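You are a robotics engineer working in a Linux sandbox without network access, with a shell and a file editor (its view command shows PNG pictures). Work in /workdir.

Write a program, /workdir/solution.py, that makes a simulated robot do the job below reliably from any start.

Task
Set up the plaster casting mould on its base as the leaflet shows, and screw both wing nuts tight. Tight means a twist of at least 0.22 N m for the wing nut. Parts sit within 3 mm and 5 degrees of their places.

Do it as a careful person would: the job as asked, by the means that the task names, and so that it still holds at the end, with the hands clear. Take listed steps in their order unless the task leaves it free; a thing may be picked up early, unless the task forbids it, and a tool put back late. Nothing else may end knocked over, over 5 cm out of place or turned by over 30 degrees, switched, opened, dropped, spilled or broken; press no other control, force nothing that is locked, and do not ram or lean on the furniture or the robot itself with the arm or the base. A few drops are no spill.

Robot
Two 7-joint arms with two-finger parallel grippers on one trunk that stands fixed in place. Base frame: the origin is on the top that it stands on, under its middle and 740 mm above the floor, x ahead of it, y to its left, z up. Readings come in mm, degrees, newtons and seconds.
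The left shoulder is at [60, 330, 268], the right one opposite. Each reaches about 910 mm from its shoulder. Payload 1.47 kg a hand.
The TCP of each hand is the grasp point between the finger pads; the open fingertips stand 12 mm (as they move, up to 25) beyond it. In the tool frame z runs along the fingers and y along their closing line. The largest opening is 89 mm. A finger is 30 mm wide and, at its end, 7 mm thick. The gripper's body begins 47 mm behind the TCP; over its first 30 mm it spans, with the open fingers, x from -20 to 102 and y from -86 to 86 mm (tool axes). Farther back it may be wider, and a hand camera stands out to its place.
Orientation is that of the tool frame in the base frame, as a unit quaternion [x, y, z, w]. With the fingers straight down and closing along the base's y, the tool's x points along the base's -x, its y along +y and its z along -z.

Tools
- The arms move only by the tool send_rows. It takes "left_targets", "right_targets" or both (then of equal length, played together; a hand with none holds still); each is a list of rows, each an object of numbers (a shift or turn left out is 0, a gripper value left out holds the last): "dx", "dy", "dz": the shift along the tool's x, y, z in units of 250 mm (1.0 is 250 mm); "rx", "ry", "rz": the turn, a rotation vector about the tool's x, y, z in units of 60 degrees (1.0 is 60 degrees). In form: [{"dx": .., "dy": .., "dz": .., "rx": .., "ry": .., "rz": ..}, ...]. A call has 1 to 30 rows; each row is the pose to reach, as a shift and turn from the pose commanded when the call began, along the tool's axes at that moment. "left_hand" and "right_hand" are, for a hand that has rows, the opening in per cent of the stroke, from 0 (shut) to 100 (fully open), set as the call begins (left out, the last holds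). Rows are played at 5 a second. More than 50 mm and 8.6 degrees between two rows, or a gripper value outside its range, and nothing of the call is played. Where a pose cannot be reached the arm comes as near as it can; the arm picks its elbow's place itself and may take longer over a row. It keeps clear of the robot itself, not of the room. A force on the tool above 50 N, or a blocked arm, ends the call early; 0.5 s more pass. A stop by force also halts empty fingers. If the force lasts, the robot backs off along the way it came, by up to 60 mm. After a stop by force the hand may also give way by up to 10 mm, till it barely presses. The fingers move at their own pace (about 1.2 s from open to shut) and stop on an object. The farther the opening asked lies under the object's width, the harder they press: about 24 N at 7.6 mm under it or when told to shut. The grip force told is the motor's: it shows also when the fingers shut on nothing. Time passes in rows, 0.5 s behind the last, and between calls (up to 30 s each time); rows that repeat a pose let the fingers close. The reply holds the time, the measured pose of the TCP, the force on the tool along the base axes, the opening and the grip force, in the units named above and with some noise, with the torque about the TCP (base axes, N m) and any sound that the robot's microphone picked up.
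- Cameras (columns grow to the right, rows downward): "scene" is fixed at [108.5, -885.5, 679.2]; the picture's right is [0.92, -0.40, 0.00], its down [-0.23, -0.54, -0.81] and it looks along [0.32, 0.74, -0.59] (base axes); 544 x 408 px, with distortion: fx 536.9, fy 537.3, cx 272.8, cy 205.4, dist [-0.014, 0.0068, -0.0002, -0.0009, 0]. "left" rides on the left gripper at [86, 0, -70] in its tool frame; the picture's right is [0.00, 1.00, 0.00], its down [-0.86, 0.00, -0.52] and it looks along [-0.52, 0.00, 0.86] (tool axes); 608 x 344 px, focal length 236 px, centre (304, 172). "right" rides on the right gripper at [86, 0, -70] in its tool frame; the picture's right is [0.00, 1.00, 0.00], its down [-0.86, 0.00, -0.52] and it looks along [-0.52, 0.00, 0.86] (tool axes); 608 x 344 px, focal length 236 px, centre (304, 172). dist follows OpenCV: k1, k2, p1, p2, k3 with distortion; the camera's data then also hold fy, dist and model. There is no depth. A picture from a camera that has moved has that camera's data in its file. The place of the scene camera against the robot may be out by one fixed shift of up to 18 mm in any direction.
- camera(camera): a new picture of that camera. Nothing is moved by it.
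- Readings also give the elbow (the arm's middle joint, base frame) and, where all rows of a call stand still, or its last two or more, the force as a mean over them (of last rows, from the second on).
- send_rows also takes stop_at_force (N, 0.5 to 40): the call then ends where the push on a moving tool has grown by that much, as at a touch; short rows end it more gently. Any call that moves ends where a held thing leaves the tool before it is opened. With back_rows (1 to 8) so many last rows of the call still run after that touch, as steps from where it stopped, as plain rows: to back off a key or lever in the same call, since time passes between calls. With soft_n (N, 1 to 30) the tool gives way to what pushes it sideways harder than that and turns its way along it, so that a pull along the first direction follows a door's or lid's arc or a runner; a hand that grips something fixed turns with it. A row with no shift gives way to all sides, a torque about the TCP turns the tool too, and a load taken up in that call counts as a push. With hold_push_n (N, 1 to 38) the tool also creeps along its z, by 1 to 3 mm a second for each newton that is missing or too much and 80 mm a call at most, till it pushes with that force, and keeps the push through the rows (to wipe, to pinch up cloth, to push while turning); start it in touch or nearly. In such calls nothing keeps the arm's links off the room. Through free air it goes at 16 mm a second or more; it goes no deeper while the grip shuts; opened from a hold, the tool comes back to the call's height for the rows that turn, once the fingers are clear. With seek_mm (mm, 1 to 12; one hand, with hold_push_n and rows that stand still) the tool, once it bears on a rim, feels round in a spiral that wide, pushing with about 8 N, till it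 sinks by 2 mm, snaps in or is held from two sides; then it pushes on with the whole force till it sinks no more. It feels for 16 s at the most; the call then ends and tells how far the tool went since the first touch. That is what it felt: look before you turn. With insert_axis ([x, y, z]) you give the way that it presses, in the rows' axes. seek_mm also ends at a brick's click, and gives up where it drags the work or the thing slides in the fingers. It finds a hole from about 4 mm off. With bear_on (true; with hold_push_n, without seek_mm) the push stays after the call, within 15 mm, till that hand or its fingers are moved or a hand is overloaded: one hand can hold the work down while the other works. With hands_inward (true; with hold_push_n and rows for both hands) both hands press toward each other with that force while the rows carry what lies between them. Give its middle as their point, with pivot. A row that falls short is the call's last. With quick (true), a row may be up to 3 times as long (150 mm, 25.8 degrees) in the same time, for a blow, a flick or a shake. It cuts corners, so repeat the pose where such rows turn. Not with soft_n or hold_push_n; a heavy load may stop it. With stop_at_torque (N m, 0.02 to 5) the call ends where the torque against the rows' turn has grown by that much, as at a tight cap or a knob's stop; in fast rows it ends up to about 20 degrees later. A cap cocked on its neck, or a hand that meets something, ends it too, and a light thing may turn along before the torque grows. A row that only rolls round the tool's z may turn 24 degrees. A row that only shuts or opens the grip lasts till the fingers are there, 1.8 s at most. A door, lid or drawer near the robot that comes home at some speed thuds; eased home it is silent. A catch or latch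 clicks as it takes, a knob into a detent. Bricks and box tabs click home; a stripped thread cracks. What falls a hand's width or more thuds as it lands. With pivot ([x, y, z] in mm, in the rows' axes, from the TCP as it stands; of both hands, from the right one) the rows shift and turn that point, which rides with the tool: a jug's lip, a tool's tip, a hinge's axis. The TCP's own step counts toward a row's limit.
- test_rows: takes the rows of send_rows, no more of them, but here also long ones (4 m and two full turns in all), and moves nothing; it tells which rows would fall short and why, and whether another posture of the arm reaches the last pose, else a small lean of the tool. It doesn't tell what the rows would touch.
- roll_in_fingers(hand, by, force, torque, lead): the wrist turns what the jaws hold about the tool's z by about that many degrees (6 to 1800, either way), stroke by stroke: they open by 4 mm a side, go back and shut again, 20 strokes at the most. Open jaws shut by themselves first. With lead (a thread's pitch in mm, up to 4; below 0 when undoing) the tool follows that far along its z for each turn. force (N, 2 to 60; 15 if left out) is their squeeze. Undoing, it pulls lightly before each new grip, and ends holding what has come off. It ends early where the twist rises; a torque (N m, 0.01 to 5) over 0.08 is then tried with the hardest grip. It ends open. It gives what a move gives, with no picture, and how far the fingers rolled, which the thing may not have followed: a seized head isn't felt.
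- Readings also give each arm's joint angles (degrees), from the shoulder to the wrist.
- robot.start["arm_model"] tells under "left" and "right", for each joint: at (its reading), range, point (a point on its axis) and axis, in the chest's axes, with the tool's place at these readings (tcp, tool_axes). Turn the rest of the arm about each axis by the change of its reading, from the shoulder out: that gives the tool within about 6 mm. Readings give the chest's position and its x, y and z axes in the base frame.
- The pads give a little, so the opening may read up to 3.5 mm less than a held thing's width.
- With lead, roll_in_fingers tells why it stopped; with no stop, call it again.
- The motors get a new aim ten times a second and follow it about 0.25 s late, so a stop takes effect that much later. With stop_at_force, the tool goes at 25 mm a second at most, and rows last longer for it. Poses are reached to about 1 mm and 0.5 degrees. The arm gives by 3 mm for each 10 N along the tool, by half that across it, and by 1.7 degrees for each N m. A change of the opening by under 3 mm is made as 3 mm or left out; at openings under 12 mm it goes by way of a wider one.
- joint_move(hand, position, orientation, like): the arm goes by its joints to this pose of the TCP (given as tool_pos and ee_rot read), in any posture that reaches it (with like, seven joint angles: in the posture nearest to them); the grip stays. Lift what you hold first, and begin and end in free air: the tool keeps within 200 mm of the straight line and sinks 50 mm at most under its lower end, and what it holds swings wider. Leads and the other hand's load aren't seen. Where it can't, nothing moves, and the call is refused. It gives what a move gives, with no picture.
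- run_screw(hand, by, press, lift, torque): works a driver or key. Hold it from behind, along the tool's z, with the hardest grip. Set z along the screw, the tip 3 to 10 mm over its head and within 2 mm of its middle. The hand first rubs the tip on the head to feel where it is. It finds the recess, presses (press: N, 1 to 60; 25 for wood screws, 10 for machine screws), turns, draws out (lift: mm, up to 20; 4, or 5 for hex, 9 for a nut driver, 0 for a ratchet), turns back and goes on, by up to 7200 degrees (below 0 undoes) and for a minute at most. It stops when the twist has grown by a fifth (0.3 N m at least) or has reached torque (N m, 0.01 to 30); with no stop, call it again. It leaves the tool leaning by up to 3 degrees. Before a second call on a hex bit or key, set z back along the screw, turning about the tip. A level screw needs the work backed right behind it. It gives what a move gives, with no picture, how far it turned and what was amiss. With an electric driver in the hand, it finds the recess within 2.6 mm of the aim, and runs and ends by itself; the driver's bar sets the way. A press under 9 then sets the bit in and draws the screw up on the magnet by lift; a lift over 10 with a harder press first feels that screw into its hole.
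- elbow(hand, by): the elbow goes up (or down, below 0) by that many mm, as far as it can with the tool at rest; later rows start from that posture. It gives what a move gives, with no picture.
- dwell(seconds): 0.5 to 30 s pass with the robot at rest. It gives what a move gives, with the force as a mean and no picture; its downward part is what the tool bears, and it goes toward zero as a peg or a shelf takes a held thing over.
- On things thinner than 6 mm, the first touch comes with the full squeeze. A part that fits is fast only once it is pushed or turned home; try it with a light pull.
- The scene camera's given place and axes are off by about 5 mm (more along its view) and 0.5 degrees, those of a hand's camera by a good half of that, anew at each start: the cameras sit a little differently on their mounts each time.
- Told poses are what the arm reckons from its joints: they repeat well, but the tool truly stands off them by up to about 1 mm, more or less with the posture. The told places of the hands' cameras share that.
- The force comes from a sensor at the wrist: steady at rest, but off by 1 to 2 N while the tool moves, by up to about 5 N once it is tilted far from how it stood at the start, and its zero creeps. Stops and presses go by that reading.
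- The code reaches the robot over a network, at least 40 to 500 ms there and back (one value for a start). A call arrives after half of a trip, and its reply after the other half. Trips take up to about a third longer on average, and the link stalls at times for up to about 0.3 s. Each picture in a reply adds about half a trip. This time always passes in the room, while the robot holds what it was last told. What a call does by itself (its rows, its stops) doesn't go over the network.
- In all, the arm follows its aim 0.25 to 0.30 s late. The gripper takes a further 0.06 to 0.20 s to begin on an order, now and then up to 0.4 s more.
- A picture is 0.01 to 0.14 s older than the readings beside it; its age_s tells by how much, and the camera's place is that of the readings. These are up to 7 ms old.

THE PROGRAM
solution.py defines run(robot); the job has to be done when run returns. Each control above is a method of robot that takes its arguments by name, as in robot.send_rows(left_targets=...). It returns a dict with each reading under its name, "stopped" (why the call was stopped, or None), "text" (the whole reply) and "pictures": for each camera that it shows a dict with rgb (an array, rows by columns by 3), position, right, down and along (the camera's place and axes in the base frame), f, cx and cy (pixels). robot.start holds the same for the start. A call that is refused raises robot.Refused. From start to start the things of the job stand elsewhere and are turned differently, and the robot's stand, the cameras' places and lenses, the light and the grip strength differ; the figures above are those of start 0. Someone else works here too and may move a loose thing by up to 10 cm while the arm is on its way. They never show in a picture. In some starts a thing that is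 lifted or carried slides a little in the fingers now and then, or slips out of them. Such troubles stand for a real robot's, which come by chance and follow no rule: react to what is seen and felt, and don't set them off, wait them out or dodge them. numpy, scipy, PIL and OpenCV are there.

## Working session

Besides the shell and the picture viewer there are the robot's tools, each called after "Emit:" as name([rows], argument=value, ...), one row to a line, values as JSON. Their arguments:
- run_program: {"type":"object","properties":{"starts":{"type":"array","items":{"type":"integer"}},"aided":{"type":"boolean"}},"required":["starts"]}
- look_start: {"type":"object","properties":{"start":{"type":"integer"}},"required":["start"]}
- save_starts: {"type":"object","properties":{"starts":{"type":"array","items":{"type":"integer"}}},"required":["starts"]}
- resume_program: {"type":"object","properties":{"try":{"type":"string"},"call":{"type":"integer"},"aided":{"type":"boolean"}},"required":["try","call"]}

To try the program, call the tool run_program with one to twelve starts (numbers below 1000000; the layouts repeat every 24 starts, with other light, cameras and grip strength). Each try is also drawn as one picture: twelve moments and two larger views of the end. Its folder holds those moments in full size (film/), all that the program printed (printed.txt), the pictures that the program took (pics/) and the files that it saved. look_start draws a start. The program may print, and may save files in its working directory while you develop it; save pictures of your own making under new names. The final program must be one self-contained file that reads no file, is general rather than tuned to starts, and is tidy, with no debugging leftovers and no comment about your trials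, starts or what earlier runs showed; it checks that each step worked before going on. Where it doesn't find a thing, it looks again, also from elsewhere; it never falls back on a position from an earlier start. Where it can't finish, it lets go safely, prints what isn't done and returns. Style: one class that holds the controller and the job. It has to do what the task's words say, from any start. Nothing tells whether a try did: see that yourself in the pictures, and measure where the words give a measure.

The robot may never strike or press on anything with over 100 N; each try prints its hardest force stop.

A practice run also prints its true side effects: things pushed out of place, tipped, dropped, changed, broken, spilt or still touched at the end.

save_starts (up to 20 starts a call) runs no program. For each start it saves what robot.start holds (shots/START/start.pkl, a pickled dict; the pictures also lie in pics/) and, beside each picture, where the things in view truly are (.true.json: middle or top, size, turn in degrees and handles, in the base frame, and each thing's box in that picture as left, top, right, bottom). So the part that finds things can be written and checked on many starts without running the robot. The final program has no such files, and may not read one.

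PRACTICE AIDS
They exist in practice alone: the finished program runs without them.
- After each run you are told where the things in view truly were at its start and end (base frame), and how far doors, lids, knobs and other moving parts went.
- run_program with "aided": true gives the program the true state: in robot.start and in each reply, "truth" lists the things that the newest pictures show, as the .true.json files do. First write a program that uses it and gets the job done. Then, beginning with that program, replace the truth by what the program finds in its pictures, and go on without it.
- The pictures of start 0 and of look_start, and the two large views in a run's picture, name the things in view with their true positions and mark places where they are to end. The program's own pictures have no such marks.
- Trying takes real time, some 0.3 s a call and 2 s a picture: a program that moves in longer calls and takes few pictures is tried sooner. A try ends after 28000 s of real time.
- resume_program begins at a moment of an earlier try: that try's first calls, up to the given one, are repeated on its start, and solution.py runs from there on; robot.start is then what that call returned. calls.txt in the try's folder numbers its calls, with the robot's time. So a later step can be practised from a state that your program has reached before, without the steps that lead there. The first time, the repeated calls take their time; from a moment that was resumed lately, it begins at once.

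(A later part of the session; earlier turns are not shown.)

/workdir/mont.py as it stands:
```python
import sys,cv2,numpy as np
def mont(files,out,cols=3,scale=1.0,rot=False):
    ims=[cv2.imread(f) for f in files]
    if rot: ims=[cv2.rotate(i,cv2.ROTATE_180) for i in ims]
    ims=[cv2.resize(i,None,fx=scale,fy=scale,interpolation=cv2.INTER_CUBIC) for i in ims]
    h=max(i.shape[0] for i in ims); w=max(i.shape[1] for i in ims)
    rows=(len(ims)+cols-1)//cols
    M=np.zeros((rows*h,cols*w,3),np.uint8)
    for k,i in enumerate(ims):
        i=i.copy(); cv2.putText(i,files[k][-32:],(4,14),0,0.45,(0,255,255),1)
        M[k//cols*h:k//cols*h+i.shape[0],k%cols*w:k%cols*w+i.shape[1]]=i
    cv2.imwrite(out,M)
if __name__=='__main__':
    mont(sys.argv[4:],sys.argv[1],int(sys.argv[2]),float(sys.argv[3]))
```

View /tmp/a.png

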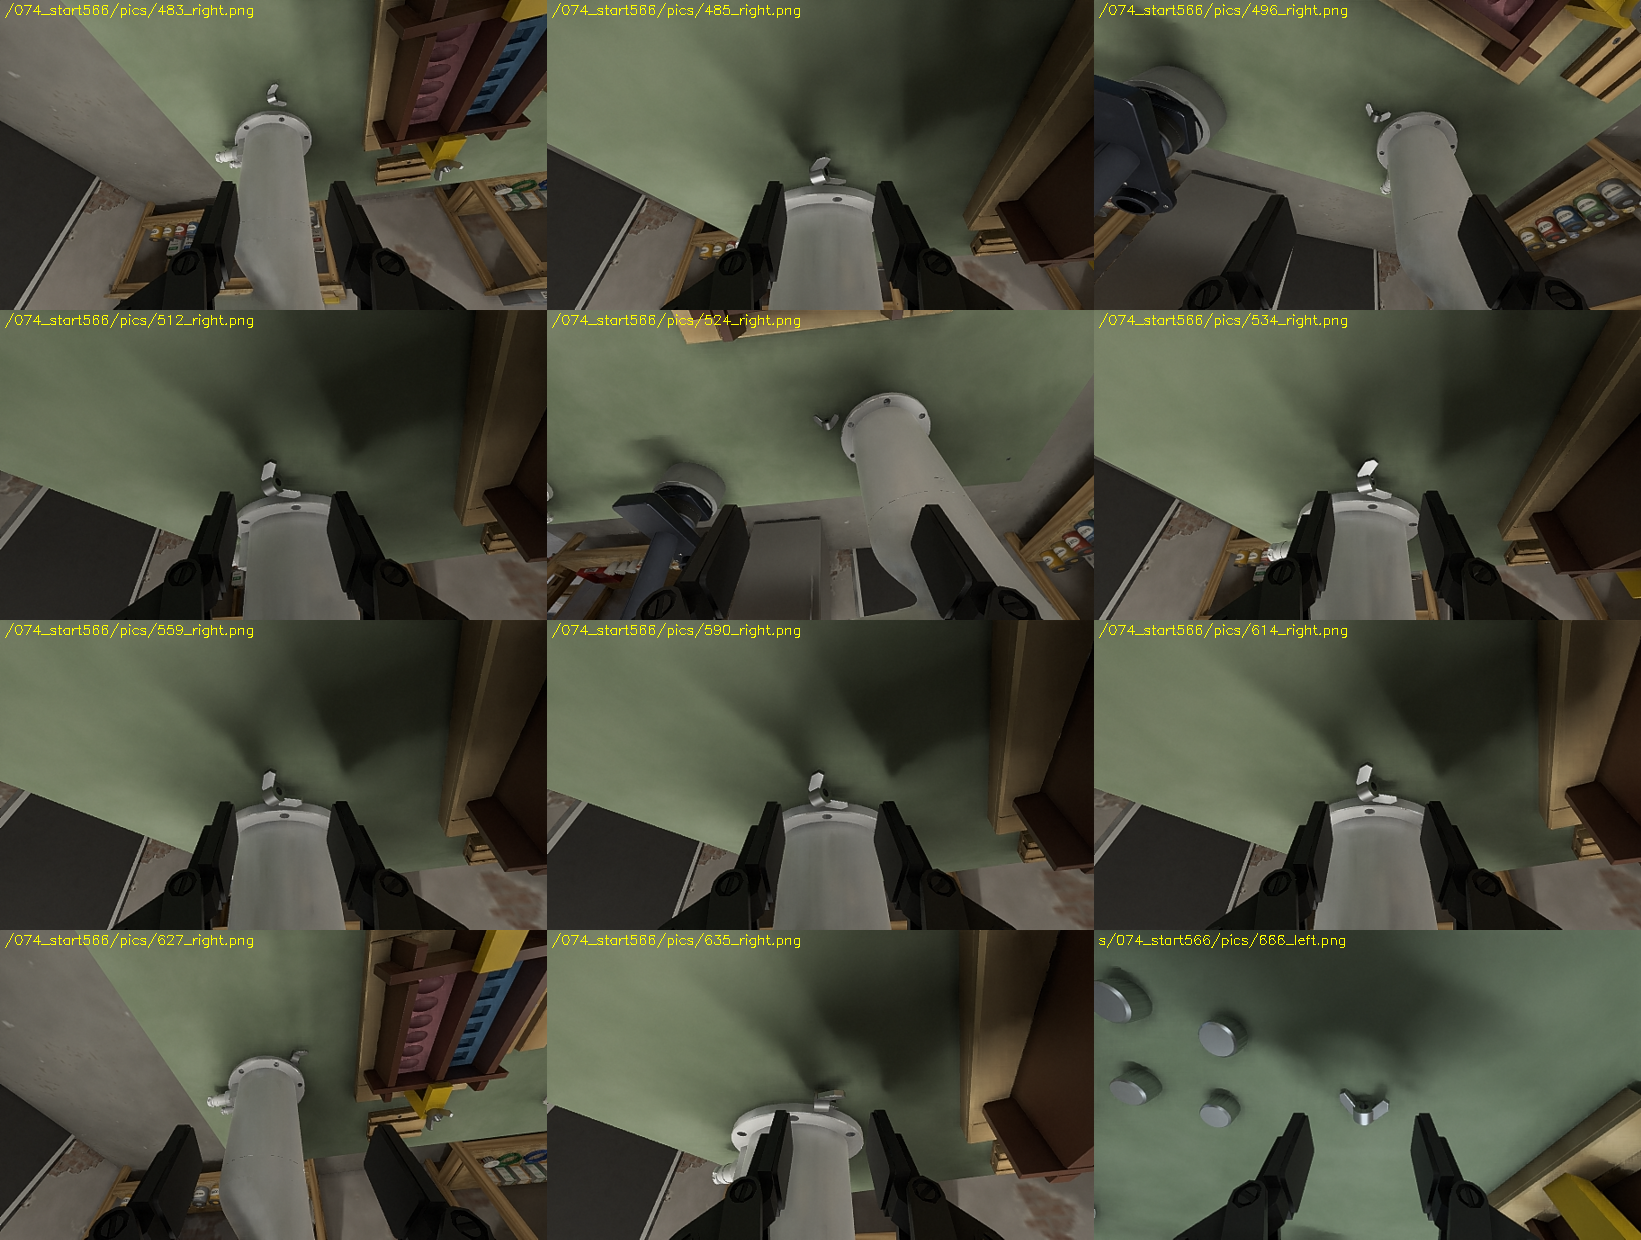

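Emit:
run_program(starts=[571,572,573,574,575,576,578,579,580,581,582,583], aided=false)

```text
start 571: the program ran to its end; ended at 1185 s after 551 calls; force stops 0; side effects: none; picture: runs/075_start571/film.png
truly, at the start (base frame, mm): mould base middle [247.0, -122.0, 44.0], turned -75.0 degrees; pink bead mould middle [293.0, 113.0, 10.0], turned -17.0 degrees; long board middle [417.0, -115.0, 31.0], turned -90.0 degrees; long board middle [457.0, -115.0, 31.0], turned -90.0 degrees; long board middle [497.0, -115.0, 31.0], turned -90.0 degrees; end board middle [280.0, -304.0, 28.0], turned 0.0 degrees; clamp block middle [295.0, -393.0, 27.0], turned -12.0 degrees; end board middle [280.0, -346.0, 28.0], turned 0.0 degrees; clamp block middle [411.0, -367.0, 27.0], turned -151.0 degrees; wing nut middle [418.0, 257.0, 8.0], turned 169.0 degrees; wing nut middle [484.0, 121.0, 8.0], turned 16.0 degrees; mould leaflet middle [624.0, -115.0, 133.0], turned -90.0 degrees
truly, at the end (base frame, mm): mould base middle [247.0, -121.0, 44.0], turned -76.0 degrees; pink bead mould middle [219.0, -128.0, 28.0], turned 104.0 degrees; blue dentil mould middle [276.0, -114.0, 28.0], turned -76.0 degrees; long board middle [247.0, -121.0, 38.0], turned 104.0 degrees; long board middle [304.0, -106.0, 38.0], turned -76.0 degrees; long board middle [191.0, -135.0, 38.0], turned -76.0 degrees; end board middle [265.0, -189.0, 40.0], turned 14.0 degrees; clamp block middle [223.0, -27.0, 45.0], turned -76.0 degrees; end board middle [230.0, -52.0, 40.0], turned 14.0 degrees; clamp block middle [272.0, -215.0, 45.0], turned 104.0 degrees; wing nut middle [219.0, -13.0, 82.0], turned 1.0 degrees; wing nut middle [275.0, -230.0, 82.0],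 turned 60.0 degrees; dimmer knob middle [260.0, 344.0, 7.0], turned -90.0 degrees; dimmer knob middle [320.0, 290.0, 7.0], turned -90.0 degrees; dimmer knob middle [260.0, 290.0, 7.0], turned -90.0 degrees; grid frame middle [363.0, 544.0, 4.0], turned -90.0 degrees
Setback: the blue mould is not where it was
A wing nut is tight, at 0.32 N m.
A wing nut is tight, at 0.30 N m.
The mould is set up and both wing nuts are tight.

start 572: the program ran to its end; ended at 964 s after 508 calls; force stops 0; side effects: none; picture: runs/075_start572/film.png
truly, at the start (base frame, mm): mould base middle [282.0, -174.0, 44.0], turned -79.0 degrees; pink bead mould middle [253.0, 180.0, 10.0], turned 2.0 degrees; blue dentil mould middle [283.0, 106.0, 10.0], turned -2.0 degrees; long board middle [417.0, -165.0, 31.0], turned -90.0 degrees; long board middle [457.0, -165.0, 31.0], turned -90.0 degrees; long board middle [497.0, -165.0, 31.0], turned -90.0 degrees; end board middle [280.0, -354.0, 28.0], turned 0.0 degrees; clamp block middle [220.0, -433.0, 27.0], turned -169.0 degrees; end board middle [280.0, -396.0, 28.0], turned 0.0 degrees; clamp block middle [451.0, -319.0, 27.0], turned -27.0 degrees; wing nut middle [419.0, 63.0, 8.0], turned 51.0 degrees; mould leaflet middle [624.0, -181.0, 133.0], turned -90.0 degrees
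truly, at the end (base frame, mm): mould base middle [282.0, -174.0, 44.0], turned -79.0 degrees; pink bead mould middle [254.0, -179.0, 28.0], turned 101.0 degrees; blue dentil mould middle [311.0, -169.0, 28.0], turned 100.0 degrees; long board middle [282.0, -174.0, 38.0], turned 101.0 degrees; long board middle [225.0, -185.0, 38.0], turned 101.0 degrees; long board middle [339.0, -164.0, 38.0], turned -79.0 degrees; end board middle [270.0, -105.0, 40.0], turned 11.0 degrees; end board middle [296.0, -243.0, 40.0], turned 11.0 degrees; clamp block middle [300.0, -269.0, 45.0], turned 101.0 degrees; wing nut middle [261.0, -64.0, 82.0], turned -62.0 degrees; wing nut middle [302.0, -284.0, 82.0], turned -62.0 degrees; switch leaflet middle [624.0, 490.0, 133.0], turned -90.0 degrees
A wing nut is tight, at 0.36 N m.
A wing nut is tight, at 0.35 N m.
The mould is set up and both wing nuts are tight.

start 573: the program ran to its end; ended at 1065 s after 533 calls; force stops 0; side effects: none; picture: runs/075_start573/film.png
truly, at the start (base frame, mm): mould base middle [254.0, -193.0, 44.0], turned -92.0 degrees; pink bead mould middle [432.0, 125.0, 10.0], turned -30.0 degrees; blue dentil mould middle [161.0, 77.0, 10.0], turned -4.0 degrees; long board middle [417.0, -215.0, 31.0], turned -90.0 degrees; long board middle [457.0, -215.0, 31.0], turned -90.0 degrees; long board middle [497.0, -215.0, 31.0], turned -90.0 degrees; end board middle [280.0, -404.0, 28.0], turned 0.0 degrees; clamp block middle [442.0, -424.0, 27.0], turned 131.0 degrees; end board middle [280.0, -446.0, 28.0], turned 0.0 degrees; clamp block middle [346.0, -498.0, 27.0], turned 141.0 degrees; wing nut middle [386.0, -64.0, 8.0], turned -55.0 degrees; mould leaflet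 middle [623.0, -227.0, 133.0], turned -91.0 degrees
truly, at the end (base frame, mm): mould base middle [254.0, -195.0, 44.0], turned -93.0 degrees; pink bead mould middle [225.0, -194.0, 28.0], turned 87.0 degrees; blue dentil mould middle [283.0, -196.0, 28.0], turned 87.0 degrees; long board middle [254.0, -195.0, 38.0], turned 87.0 degrees; long board middle [312.0, -197.0, 38.0], turned -93.0 degrees; long board middle [196.0, -192.0, 38.0], turned -93.0 degrees; end board middle [250.0, -265.0, 40.0], turned -3.0 degrees; clamp block middle [250.0, -291.0, 45.0], turned 87.0 degrees; end board middle [257.0, -124.0, 40.0], turned -3.0 degrees; clamp block middle [258.0, -99.0, 45.0], turned -93.0 degrees; wing nut middle [248.0, -307.0, 82.0], turned -138.0 degrees; wing nut middle [259.0, -83.0, 82.0], turned 166.0 degrees; grid frame middle [363.0, 444.0, 4.0], turned -90.0 degrees; cover plate middle [447.0, 437.0, 10.0], turned -90.0 degrees; dimmer knob middle [320.0, 244.0, 7.0], turned -90.0 degrees; dimmer knob middle [260.0, 244.0, 7.0], turned -90.0 degrees
A wing nut is tight, at 0.34 N m.
A wing nut is tight, at 0.34 N m.
The mould is set up and both wing nuts are tight.

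start 574: the program ran to its end; ended at 1322 s after 562 calls; force stops 0; side effects: none; picture: runs/075_start574/film.png
truly, at the start (base frame, mm): mould base middle [207.0, -118.0, 44.0], turned 82.0 degrees; pink bead mould middle [406.0, 243.0, 10.0], turned 63.0 degrees; blue dentil mould middle [119.0, 163.0, 10.0], turned 99.0 degrees; long board middle [417.0, -165.0, 31.0], turned -90.0 degrees; long board middle [457.0, -165.0, 31.0], turned -90.0 degrees; long board middle [497.0, -165.0, 31.0], turned -90.0 degrees; end board middle [280.0, -354.0, 28.0], turned 0.0 degrees; clamp block middle [437.0, -322.0, 27.0], turned -95.0 degrees; end board middle [280.0, -396.0, 28.0], turned 0.0 degrees; clamp block middle [392.0, -443.0, 27.0], turned -145.0 degrees; wing nut middle [399.0, 122.0, 8.0], turned 68.0 degrees; wing nut middle [378.0, 4.0, 8.0], turned -150.0 degrees; mould leaflet middle [615.0, -156.0, 133.0], turned -90.0 degrees
truly, at the end (base frame, mm): mould base middle [208.0, -120.0, 44.0], turned 81.0 degrees; pink bead mould middle [180.0, -116.0, 28.0], turned 81.0 degrees; blue dentil mould middle [237.0, -124.0, 28.0], turned -99.0 degrees; long board middle [209.0, -119.0, 38.0], turned -99.0 degrees; long board middle [151.0, -110.0, 38.0], turned 81.0 degrees; long board middle [266.0, -128.0, 38.0], turned 81.0 degrees; end board middle [220.0, -49.0, 40.0], turned -9.0 degrees; clamp block middle [194.0, -215.0, 45.0], turned 81.0 degrees; end board middle [197.0, -189.0, 40.0], turned -9.0 degrees; clamp block middle [224.0, -24.0, 45.0], turned -100.0 degrees; wing nut middle [226.0, -9.0, 82.0], turned -30.0 degrees; wing nut middle [190.0, -230.0, 82.0], turned -87.0 degrees; dimmer knob middle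 [320.0, 294.0, 7.0], turned -90.0 degrees; dimmer knob middle [260.0, 294.0, 7.0], turned -90.0 degrees; grid frame middle [363.0, 494.0, 4.0], turned -90.0 degrees; cover plate middle [447.0, 487.0, 10.0], turned -90.0 degrees
Setback: the wing nut slipped out of the fingers
A wing nut is tight, at 0.32 N m.
A wing nut is tight, at 0.43 N m.
The mould is set up and both wing nuts are tight.

start 575: the program ran to its end; ended at 1153 s after 541 calls; force stops 0; side effects: none; picture: runs/075_start575/film.png
truly, at the start (base frame, mm): mould base middle [246.0, -102.0, 44.0], turned 164.0 degrees; blue dentil mould middle [438.0, 236.0, 10.0], turned 176.0 degrees; long board middle [417.0, -115.0, 31.0], turned -90.0 degrees; long board middle [457.0, -115.0, 31.0], turned -90.0 degrees; long board middle [497.0, -115.0, 31.0], turned -90.0 degrees; end board middle [280.0, -304.0, 28.0], turned 0.0 degrees; clamp block middle [481.0, -283.0, 27.0], turned 94.0 degrees; end board middle [280.0, -346.0, 28.0], turned 0.0 degrees; clamp block middle [461.0, -368.0, 27.0], turned 106.0 degrees; wing nut middle [482.0, 109.0, 8.0], turned -86.0 degrees; wing nut middle [426.0, 76.0, 8.0], turned -12.0 degrees; mould leaflet middle [625.0, -108.0, 133.0], turned -90.0 degrees
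truly, at the end (base frame, mm): mould base middle [244.0, -102.0, 44.0], turned 164.0 degrees; pink bead mould middle [236.0, -130.0, 28.0], turned 164.0 degrees; blue dentil mould middle [252.0, -74.0, 28.0], turned 164.0 degrees; long board middle [260.0, -47.0, 38.0], turned 164.0 degrees; long board middle [228.0, -158.0, 38.0], turned 164.0 degrees; long board middle [244.0, -102.0, 38.0], turned 164.0 degrees; end board middle [311.0, -122.0, 40.0], turned 74.0 degrees; clamp block middle [337.0, -129.0, 45.0], turned 164.0 degrees; end board middle [177.0, -82.0, 40.0], turned 74.0 degrees; clamp block middle [151.0, -75.0, 45.0], turned -16.0 degrees; wing nut middle [136.0, -71.0, 82.0], turned 129.0 degrees; wing nut middle [351.0, -133.0, 82.0], turned 103.0 degrees; grid frame middle [363.0, 544.0, 4.0], turned -90.0 degrees; cover plate middle [447.0, 537.0, 10.0], turned -90.0 degrees; switch leaflet middle [624.0, 540.0, 133.0], turned -90.0 degrees
Setback: the long board slipped out of the fingers
A wing nut is tight, at 0.38 N m.
A wing nut is tight, at 0.36 N m.
The mould is set up and both wing nuts are tight.

start 576: the program ran to its end; ended at 1365 s after 614 calls; force stops 0; side effects: none; picture: runs/075_start576/film.png
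truly, at the start (base frame, mm): mould base middle [244.0, -127.0, 44.0], turned -79.0 degrees; pink bead mould middle [373.0, 98.0, 10.0], turned 2.0 degrees; blue dentil mould middle [120.0, 146.0, 10.0], turned -155.0 degrees; long board middle [417.0, -115.0, 31.0], turned -90.0 degrees; long board middle [457.0, -115.0, 31.0], turned -90.0 degrees; long board middle [497.0, -115.0, 31.0], turned -90.0 degrees; end board middle [280.0, -304.0, 28.0], turned 0.0 degrees; clamp block middle [469.0, -309.0, 27.0], turned -38.0 degrees; end board middle [280.0, -346.0, 28.0], turned 0.0 degrees; clamp block middle [443.0, -389.0, 27.0], turned -8.0 degrees; wing nut middle [448.0, 172.0, 8.0], turned 73.0 degrees; wing nut middle [522.0, 135.0, 8.0], turned 73.0 degrees; mould leaflet middle [623.0, -126.0, 133.0], turned -90.0 degrees; dimmer knob middle [320.0, 290.0, 7.0], turned -90.0 degrees
truly, at the end (base frame, mm): mould base middle [244.0, -126.0, 44.0], turned -79.0 degrees; pink bead mould middle [215.0, -131.0, 28.0], turned 101.0 degrees; blue dentil mould middle [272.0, -120.0, 28.0], turned 101.0 degrees; long board middle [244.0, -125.0, 38.0], turned 101.0 degrees; long board middle [301.0, -114.0, 38.0], turned -79.0 degrees; long board middle [187.0, -136.0, 38.0], turned 101.0 degrees; end board middle [257.0, -194.0, 40.0], turned 11.0 degrees; clamp block middle [262.0, -221.0, 45.0], turned 101.0 degrees; end board middle [230.0, -55.0, 40.0], turned -169.0 degrees; clamp block middle [226.0, -31.0, 45.0], turned -79.0 degrees; wing nut middle [265.0, -236.0, 82.0], turned -65.0 degrees; wing nut middle [222.0, -16.0, 82.0], turned 175.0 degrees; dimmer knob middle [320.0, 344.0, 7.0], turned -90.0 degrees; dimmer knob middle [260.0,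 344.0, 7.0], turned -90.0 degrees; dimmer knob middle [320.0, 290.0, 7.0], turned -90.0 degrees; dimmer knob middle [260.0, 290.0, 7.0], turned -90.0 degrees
Setback: the long board slipped out of the fingers
Setback: the wing nut slipped out of the fingers
A wing nut is tight, at 0.43 N m.
Setback: the wing nut slipped out of the fingers
A wing nut is tight, at 0.36 N m.
The mould is set up and both wing nuts are tight.

start 578: the program ran to its end; ended at 1201 s after 562 calls; force stops 0; side effects: none; picture: runs/075_start578/film.png
truly, at the start (base frame, mm): mould base middle [239.0, -112.0, 44.0], turned -88.0 degrees; pink bead mould middle [234.0, 81.0, 10.0], turned -7.0 degrees; blue dentil mould middle [376.0, 188.0, 10.0], turned -27.0 degrees; long board middle [417.0, -115.0, 31.0], turned -90.0 degrees; long board middle [457.0, -115.0, 31.0], turned -90.0 degrees; long board middle [497.0, -115.0, 31.0], turned -90.0 degrees; end board middle [280.0, -304.0, 28.0], turned 0.0 degrees; clamp block middle [407.0, -257.0, 27.0], turned 99.0 degrees; end board middle [280.0, -346.0, 28.0], turned 0.0 degrees; clamp block middle [409.0, -348.0, 27.0], turned -13.0 degrees; wing nut middle [397.0, 90.0, 8.0], turned -115.0 degrees; wing nut middle [480.0, 38.0, 8.0], turned -23.0 degrees; mould leaflet middle [626.0, -124.0, 133.0], turned -90.0 degrees
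truly, at the end (base frame, mm): mould base middle [241.0, -109.0, 44.0], turned -90.0 degrees; pink bead mould middle [212.0, -109.0, 28.0], turned 90.0 degrees; blue dentil mould middle [270.0, -108.0, 28.0], turned -90.0 degrees; long board middle [242.0, -108.0, 38.0], turned -90.0 degrees; long board middle [300.0, -108.0, 38.0], turned -90.0 degrees; long board middle [184.0, -108.0, 38.0], turned -90.0 degrees; end board middle [242.0, -179.0, 40.0], turned 0.0 degrees; clamp block middle [242.0, -205.0, 45.0], turned 90.0 degrees; end board middle [242.0, -37.0, 40.0], turned 0.0 degrees; clamp block middle [241.0, -12.0, 45.0], turned -89.0 degrees; wing nut middle [241.0, 3.0, 82.0], turned 105.0 degrees; wing nut middle [242.0, -221.0, 82.0], turned 107.0 degrees; dimmer knob middle [320.0, 344.0, 7.0], turned -90.0 degrees; dimmer knob middle [260.0, 344.0, 7.0], turned -90.0 degrees; dimmer knob middle [320.0, 290.0, 7.0], turned -90.0 degrees; dimmer knob middle [260.0, 290.0, 7.0], turned -90.0 degrees
Setback: something is in the hand's way
A wing nut is tight, at 0.39 N m.
A wing nut is tight, at 0.33 N m.
The mould is set up and both wing nuts are tight.

start 579: the program ran to its end; ended at 1656 s after 660 calls; force stops 0; side effects: none; picture: runs/075_start579/film.png
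truly, at the start (base frame, mm): mould base middle [257.0, -120.0, 44.0], turned -175.0 degrees; pink bead mould middle [176.0, 112.0, 10.0], turned 169.0 degrees; blue dentil mould middle [191.0, 204.0, 10.0], turned 175.0 degrees; long board middle [417.0, -115.0, 31.0], turned -90.0 degrees; long board middle [457.0, -115.0, 31.0], turned -90.0 degrees; long board middle [497.0, -115.0, 31.0], turned -90.0 degrees; end board middle [280.0, -304.0, 28.0], turned 0.0 degrees; clamp block middle [222.0, -261.0, 27.0], turned -18.0 degrees; end board middle [280.0, -346.0, 28.0], turned 0.0 degrees; clamp block middle [399.0, -347.0, 27.0], turned 78.0 degrees; wing nut middle [428.0, 54.0, 8.0], turned -83.0 degrees; wing nut middle [430.0, 189.0, 8.0], turned 146.0 degrees; mould leaflet middle [624.0, -115.0, 133.0], turned -90.0 degrees
truly, at the end (base frame, mm): mould base middle [257.0, -120.0, 44.0], turned -176.0 degrees; pink bead mould middle [254.0, -91.0, 28.0], turned -176.0 degrees; blue dentil mould middle [258.0, -149.0, 28.0], turned -176.0 degrees; long board middle [260.0, -178.0, 38.0], turned 4.0 degrees; long board middle [256.0, -120.0, 38.0], turned 4.0 degrees; long board middle [252.0, -62.0, 38.0], turned -176.0 degrees; end board middle [186.0, -124.0, 40.0], turned 94.0 degrees; clamp block middle [353.0, -114.0, 45.0], turned -176.0 degrees; end board middle [327.0, -115.0, 40.0], turned 94.0 degrees; clamp block middle [160.0, -126.0, 45.0], turned 4.0 degrees; wing nut middle [368.0, -113.0, 82.0], turned -40.0 degrees; wing nut middle [145.0, -128.0, 82.0], turned -102.0 degrees; dimmer knob middle [260.0, 344.0, 7.0], turned -90.0 degrees; dimmer knob middle [260.0, 290.0, 7.0], turned -90.0 degrees; grid frame middle [363.0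, 544.0, 4.0], turned -90.0 degrees; switch leaflet middle [624.0, 540.0, 133.0], turned -90.0 degrees
Setback: something is in the hand's way
Setback: the long board slipped out of the fingers
Setback: the wing nut slipped out of the fingers
Setback: the wing nut is not where it was
A wing nut is tight, at 0.34 N m.
Setback: the wing nut slipped out of the fingers
A wing nut is tight, at 0.34 N m.
The mould is set up and both wing nuts are tight.

start 580: the program ran to its end; ended at 1064 s after 528 calls; force stops 0; side effects: none; picture: runs/075_start580/film.png
truly, at the start (base frame, mm): mould base middle [208.0, -146.0, 44.0], turned -14.0 degrees; pink bead mould middle [283.0, 46.0, 10.0], turned -23.0 degrees; long board middle [417.0, -115.0, 31.0], turned -90.0 degrees; long board middle [457.0, -115.0, 31.0], turned -90.0 degrees; long board middle [497.0, -115.0, 31.0], turned -90.0 degrees; end board middle [280.0, -304.0, 28.0], turned 0.0 degrees; clamp block middle [424.0, -310.0, 27.0], turned -22.0 degrees; end board middle [280.0, -346.0, 28.0], turned 0.0 degrees; clamp block middle [484.0, -392.0, 27.0], turned 145.0 degrees; wing nut middle [473.0, 22.0, 8.0], turned -83.0 degrees; wing nut middle [425.0, 144.0, 8.0], turned -178.0 degrees; mould leaflet middle [624.0, -115.0, 133.0], turned -90.0 degrees
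truly, at the end (base frame, mm): mould base middle [206.0, -146.0, 44.0], turned -15.0 degrees; pink bead mould middle [199.0, -174.0, 28.0], turned -15.0 degrees; blue dentil mould middle [214.0, -118.0, 28.0], turned 165.0 degrees; long board middle [191.0, -202.0, 38.0], turned 165.0 degrees; long board middle [220.0, -90.0, 38.0], turned 165.0 degrees; long board middle [206.0, -146.0, 38.0], turned 165.0 degrees; end board middle [274.0, -163.0, 40.0], turned 75.0 degrees; clamp block middle [112.0, -121.0, 45.0], turned -15.0 degrees; end board middle [137.0, -128.0, 40.0], turned 75.0 degrees; clamp block middle [299.0, -171.0, 45.0], turned 165.0 degrees; wing nut middle [98.0, -117.0, 82.0], turned -61.0 degrees; wing nut middle [314.0, -175.0, 82.0], turned -58.0 degrees; dimmer knob middle [320.0, 344.0, 7.0], turned -90.0 degrees; dimmer knob middle [320.0, 290.0, 7.0], turned -90.0 degrees; grid frame middle [363.0, 544.0, 4.0], turned -90.0 degrees; cover plate middle [447.0, 537.0, 10.0], turned -90.0 degrees
A wing nut is tight, at 0.33 N m.
A wing nut is tight, at 0.43 N m.
The mould is set up and both wing nuts are tight.

start 581: the program ran to its end; ended at 1317 s after 667 calls; force stops 0; side effects: none; picture: runs/075_start581/film.png
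truly, at the start (base frame, mm): mould base middle [235.0, -200.0, 44.0], turned -88.0 degrees; pink bead mould middle [363.0, -12.0, 10.0], turned -6.0 degrees; blue dentil mould middle [129.0, 84.0, 10.0], turned 176.0 degrees; long board middle [417.0, -215.0, 31.0], turned -90.0 degrees; long board middle [457.0, -215.0, 31.0], turned -90.0 degrees; long board middle [497.0, -215.0, 31.0], turned -90.0 degrees; end board middle [280.0, -404.0, 28.0], turned 0.0 degrees; clamp block middle [390.0, -363.0, 27.0], turned 96.0 degrees; end board middle [280.0, -446.0, 28.0], turned 0.0 degrees; clamp block middle [461.0, -434.0, 27.0], turned 93.0 degrees; wing nut middle [489.0, -59.0, 8.0], turned 47.0 degrees; wing nut middle [372.0, -112.0, 8.0], turned -156.0 degrees; mould leaflet middle [627.0, -222.0, 133.0], turned -90.0 degrees; dimmer knob middle [320.0, 190.0, 7.0], turned -90.0 degrees; dimmer knob middle [320.0, 244.0, 7.0], turned -90.0 degrees
truly, at the end (base frame, mm): mould base middle [235.0, -201.0, 44.0], turned -88.0 degrees; pink bead mould middle [206.0, -203.0, 28.0], turned 92.0 degrees; blue dentil mould middle [264.0, -201.0, 28.0], turned -88.0 degrees; long board middle [235.0, -201.0, 38.0], turned -88.0 degrees; long board middle [177.0, -203.0, 38.0], turned -88.0 degrees; long board middle [293.0, -199.0, 38.0], turned 92.0 degrees; end board middle [238.0, -272.0, 40.0], turned 2.0 degrees; clamp block middle [232.0, -105.0, 45.0], turned -88.0 degrees; end board middle [233.0, -130.0, 40.0], turned 2.0 degrees; clamp block middle [237.0, -298.0, 45.0], turned 92.0 degrees; wing nut middle [231.0, -89.0, 82.0], turned -72.0 degrees; wing nut middle [238.0, -313.0, 82.0], turned -129.0 degrees; switch leaflet middle [624.0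, 440.0, 133.0], turned -90.0 degrees
Setback: the wing nut doesn't get tight
A wing nut is tight, at 0.29 N m.
A wing nut is tight, at 0.33 N m.
The mould is set up and both wing nuts are tight.

start 582: the program ran to its end; ended at 1077 s after 517 calls; force stops 0; side effects: none; picture: runs/075_start582/film.png
truly, at the start (base frame, mm): mould base middle [224.0, -51.0, 44.0], turned -22.0 degrees; pink bead mould middle [307.0, 238.0, 10.0], turned -2.0 degrees; long board middle [417.0, -115.0, 31.0], turned -90.0 degrees; long board middle [457.0, -115.0, 31.0], turned -90.0 degrees; long board middle [497.0, -115.0, 31.0], turned -90.0 degrees; end board middle [280.0, -304.0, 28.0], turned 0.0 degrees; clamp block middle [445.0, -315.0, 27.0], turned 48.0 degrees; end board middle [280.0, -346.0, 28.0], turned 0.0 degrees; clamp block middle [192.0, -254.0, 27.0], turned 23.0 degrees; wing nut middle [473.0, 96.0, 8.0], turned -147.0 degrees; wing nut middle [344.0, -223.0, 8.0], turned 169.0 degrees; mould leaflet middle [621.0, -95.0, 133.0], turned -90.0 degrees
truly, at the end (base frame, mm): mould base middle [225.0, -51.0, 44.0], turned -22.0 degrees; pink bead mould middle [215.0, -78.0, 28.0], turned 158.0 degrees; blue dentil mould middle [236.0, -24.0, 28.0], turned 158.0 degrees; long board middle [204.0, -105.0, 38.0], turned -22.0 degrees; long board middle [247.0, 3.0, 38.0], turned -22.0 degrees; long board middle [225.0, -51.0, 38.0], turned -22.0 degrees; end board middle [291.0, -77.0, 40.0], turned 68.0 degrees; clamp block middle [315.0, -88.0, 45.0], turned 157.0 degrees; end board middle [161.0, -25.0, 40.0], turned 68.0 degrees; clamp block middle [136.0, -15.0, 45.0], turned -23.0 degrees; wing nut middle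 [329.0, -93.0, 82.0], turned 116.0 degrees; dimmer knob middle [260.0, 344.0, 7.0], turned -90.0 degrees; dimmer knob middle [320.0, 290.0, 7.0], turned -90.0 degrees; dimmer knob middle [260.0, 290.0, 7.0], turned -90.0 degrees; grid frame middle [363.0, 544.0, 4.0], turned -90.0 degrees; cover plate middle [447.0, 537.0, 10.0], turned -90.0 degrees
A wing nut is tight, at 0.35 N m.
A wing nut is tight, at 0.37 N m.
The mould is set up and both wing nuts are tight.

start 583: the program ran to its end; ended at 1156 s after 553 calls; force stops 0; side effects: none; picture: runs/075_start583/film.png
truly, at the start (base frame, mm): mould base middle [237.0, -166.0, 44.0], turned -87.0 degrees; pink bead mould middle [228.0, 21.0, 10.0], turned -3.0 degrees; blue dentil mould middle [179.0, 141.0, 10.0], turned -80.0 degrees; long board middle [417.0, -165.0, 31.0], turned -90.0 degrees; long board middle [457.0, -165.0, 31.0], turned -90.0 degrees; long board middle [497.0, -165.0, 31.0], turned -90.0 degrees; end board middle [280.0, -354.0, 28.0], turned 0.0 degrees; clamp block middle [423.0, -338.0, 27.0], turned 114.0 degrees; end board middle [280.0, -396.0, 28.0], turned 0.0 degrees; clamp block middle [478.0, -443.0, 27.0], turned 57.0 degrees; wing nut middle [370.0, -45.0, 8.0], turned -124.0 degrees; wing nut middle [383.0, 119.0, 8.0], turned 153.0 degrees; mould leaflet middle [618.0, -155.0, 133.0], turned -91.0 degrees; dimmer knob middle [320.0, 240.0, 7.0], turned -90.0 degrees
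truly, at the end (base frame, mm): mould base middle [238.0, -166.0, 44.0], turned -87.0 degrees; pink bead mould middle [210.0, -168.0, 28.0], turned -87.0 degrees; blue dentil mould middle [268.0, -165.0, 28.0], turned -87.0 degrees; long board middle [181.0, -169.0, 38.0], turned 93.0 degrees; long board middle [297.0, -163.0, 38.0], turned -87.0 degrees; long board middle [239.0, -166.0, 38.0], turned 93.0 degrees; end board middle [236.0, -95.0, 40.0], turned 3.0 degrees; clamp block middle [234.0, -70.0, 45.0], turned -87.0 degrees; end board middle [242.0, -236.0, 40.0], turned 3.0 degrees; clamp block middle [244.0, -263.0, 45.0], turned 93.0 degrees; wing nut middle [244.0, -278.0, 82.0], turned -133.0 degrees; wing nut middle [233.0, -54.0, 82.0], turned -2.0 degrees; dimmer knob middle [320.0, 294.0, 7.0], turned -90.0 degrees; dimmer knob middle [260.0, 294.0, 7.0], turned -90.0 degrees; grid frame middle [363.0, 494.0, 4.0], turned -90.0 degrees; cover plate middle [447.0, 487.0, 10.0], turned -90.0 degrees
A wing nut is tight, at 0.36 N m.
A wing nut is tight, at 0.37 N m.
The mould is set up and both wing nuts are tight.
```

```bash
cd /workdir; python mont.py /tmp/a.png 3 0.9 $(ls runs/075_start572/pics/*.png | tail -3) $(ls runs/075_start582/pics/*.png | tail -3) $(ls runs/075_start581/pics/*.png | tail -3)
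grep -n "^PEG_Y\|PEG_Y,\|GROOVE_Y,\|NOTCH_X,\|STUD_X," solution.py | head
cat > /tmp/m.py <<'E'
import numpy as np
D={
571:((247,-121,-76),[(219,-128,104),(276,-114,-76)],[(247,-121,104),(304,-106,-76),(191,-135,-76)],[(265,-189,14),(230,-52,14)],[(223,-27,-76),(272,-215,104)],[(219,-13),(275,-230)]),
572:((282,-174,-79),[(254,-179,101),(311,-169,100)],[(282,-174,101),(225,-185,101),(339,-164,-79)],[(270,-105,11),(296,-243,11)],[(300,-269,101)],[(261,-64),(302,-284)]),
573:((254,-195,-93),[(225,-194,87),(283,-196,87)],[(254,-195,87),(312,-197,-93),(196,-192,-93)],[(250,-265,-3),(257,-124,-3)],[(250,-291,87),(258,-99,-93)],[(248,-307),(259,-83)]),
574:((208,-120,81),[(180,-116,81),(237,-124,-99)],[(209,-119,-99),(151,-110,81),(266,-128,81)],[(220,-49,-9),(197,-189,-9)],[(194,-215,81),(224,-24,-100)],[(226,-9),(190,-230)]),
575:((244,-102,164),[(236,-130,164),(252,-74,164)],[(260,-47,164),(228,-158,164),(244,-102,164)],[(311,-122,74),(177,-82,74)],[(337,-129,164),(151,-75,-16)],[(136,-71),(351,-133)]),
576:((244,-126,-79),[(215,-131,101),(272,-120,101)],[(244,-125,101),(301,-114,-79),(187,-136,101)],[(257,-194,11),(230,-55,-169)],[(262,-221,101),(226,-31,-79)],[(265,-236),(222,-16)]),
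578:((241,-109,-90),[(212,-109,90),(270,-108,-90)],[(242,-108,-90),(300,-108,-90),(184,-108,-90)],[(242,-179,0),(242,-37,0)],[(242,-205,90),(241,-12,-89)],[(241,3),(242,-221)]),
579:((257,-120,-176),[(254,-91,-176),(258,-149,-176)],[(260,-178,4),(256,-120,4),(252,-62,-176)],[(186,-124,94),(327,-115,94)],[(353,-114,-176),(160,-126,4)],[(368,-113),(145,-128)]),
580:((206,-146,-15),[(199,-174,-15),(214,-118,165)],[(191,-202,165),(220,-90,165),(206,-146,165)],[(274,-163,75),(137,-128,75)],[(112,-121,-15),(299,-171,165)],[(98,-117),(314,-175)]),
581:((235,-201,-88),[(206,-203,92),(264,-201,-88)],[(235,-201,-88),(177,-203,-88),(293,-199,92)],[(238,-272,2),(233,-130,2)],[(232,-105,-88),(237,-298,92)],[(231,-89),(238,-313)]),
582:((225,-51,-22),[(215,-78,158),(236,-24,158)],[(204,-105,-22),(247,3,-22),(225,-51,-22)],[(291,-77,68),(161,-25,68)],[(315,-88,157),(136,-15,-23)],[(329,-93)]),
583:((238,-166,-87),[(210,-168,-87),(268,-165,-87)],[(181,-169,93),(297,-163,-87),(239,-166,93)],[(236,-95,3),(242,-236,3)],[(234,-70,-87),(244,-263,93)],[(244,-278),(233,-54)])}
seats=[[(0,29),(0,-29)],[(0,0),(0,58),(0,-58)],[(71,0),(-71,0)],[(96,0),(-96,0)],[(112,0),(-112,0)]]
for s,(b,*g) in D.items():
    c,n=np.cos(np.radians(b[2])),np.sin(np.radians(b[2])); off=[];ang=[]
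    for k,parts in enumerate(g):
        for p in parts:
            x,y=p[0]-b[0],p[1]-b[1]; q=np.array([c*x+n*y,-n*x+c*y])
            off.append(min(np.linalg.norm(q-t) for t in seats[k]))
            if len(p)>2: ang.append(abs((p[2]-b[2]+45)%90-45))
    print(s,round(max(off),1),max(ang))
E
python /tmp/m.py; cat runs/07[45]_start*/printed.txt | sed 's/, at .*//' | sort | uniq -c; grep -l "slipped" runs/07[45]_start*/printed.txt | wc -l; cat runs/07[45]_start*/printed.txt | grep -o "0\.[0-9]* N" | sort | sed -n '1p;$p'; ls -d runs/07[45]_start* | wc -l; cmp solution.py runs/075_start583/solution.py && cmp solution.py runs/074_start570/solution.py && echo unchanged
```

```text
163:STUD_X, GROOVE_Y, NOTCH_X, PEG_X, PEG_Y = 113.0, 58.2, 70.5, 40.0, 29.0
171:STUDS = make_shape([post(side * STUD_X, 4.0, (BASE_TOP, STUD_TOP), 6) for side in (-1, 1)])
172:PEGS = make_shape([post(x, 4.0, (BASE_TOP, BASE_TOP + 7), 6) + y * Y for x in (-PEG_X, PEG_X) for y in (-PEG_Y, PEG_Y)])
1711:                *[(self.place, LONG, shift(0, y, GROOVE_FLOOR)) for y in (0, GROOVE_Y, -GROOVE_Y)],
1712:                *[(self.place, END, end @ shift(-NOTCH_X, 0, BASE_TOP) @ turn(Z, 90)) for end in ends],
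1713:                *[(self.place, BLOCK, end @ shift(-STUD_X, 0, BASE_TOP)) for end in ends],
1714:                *[(self.screw, WING_NUT, end @ shift(-STUD_X, 0, THREAD_TOP)) for end in ends]]
571 2.0 0
572 1.7 1
573 1.0 0
574 1.5 1
575 1.3 0
576 1.8 0
578 1.4 1
579 1.4 0
580 1.5 0
581 1.7 0
582 1.9 1
583 1.7 0
     48 A wing nut is tight
      3 Setback: something is in the hand's way
      1 Setback: the blue mould doesn't go into its place
      2 Setback: the blue mould is not where it was
      1 Setback: the blue mould slipped out of the fingers
      1 Setback: the end board slipped out of the fingers
      2 Setback: the grip on the long board failed
      5 Setback: the grip on the wing nut failed
      1 Setback: the long board is not where it was
      6 Setback: the long board slipped out of the fingers
      1 Setback: the wing nut doesn't get tight
      2 Setback: the wing nut is not where it was
      9 Setback: the wing nut slipped out of the fingers
     24 The mould is set up and both wing nuts are tight.
8
0.29 N
0.43 N
24
unchanged
```

View /tmp/a.png

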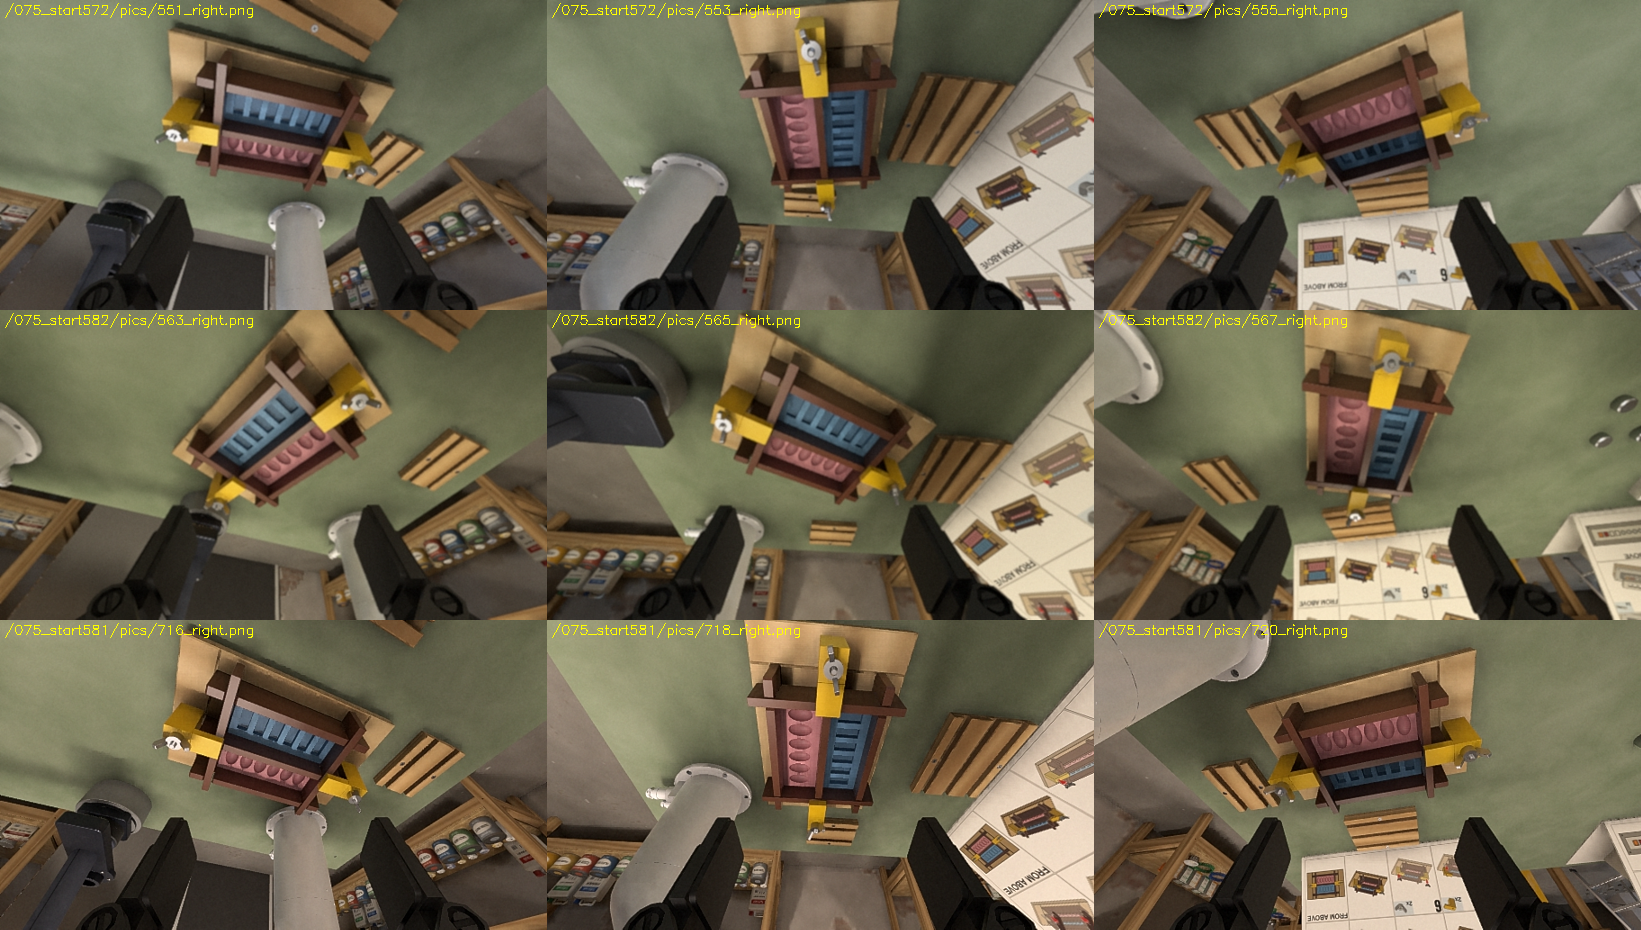

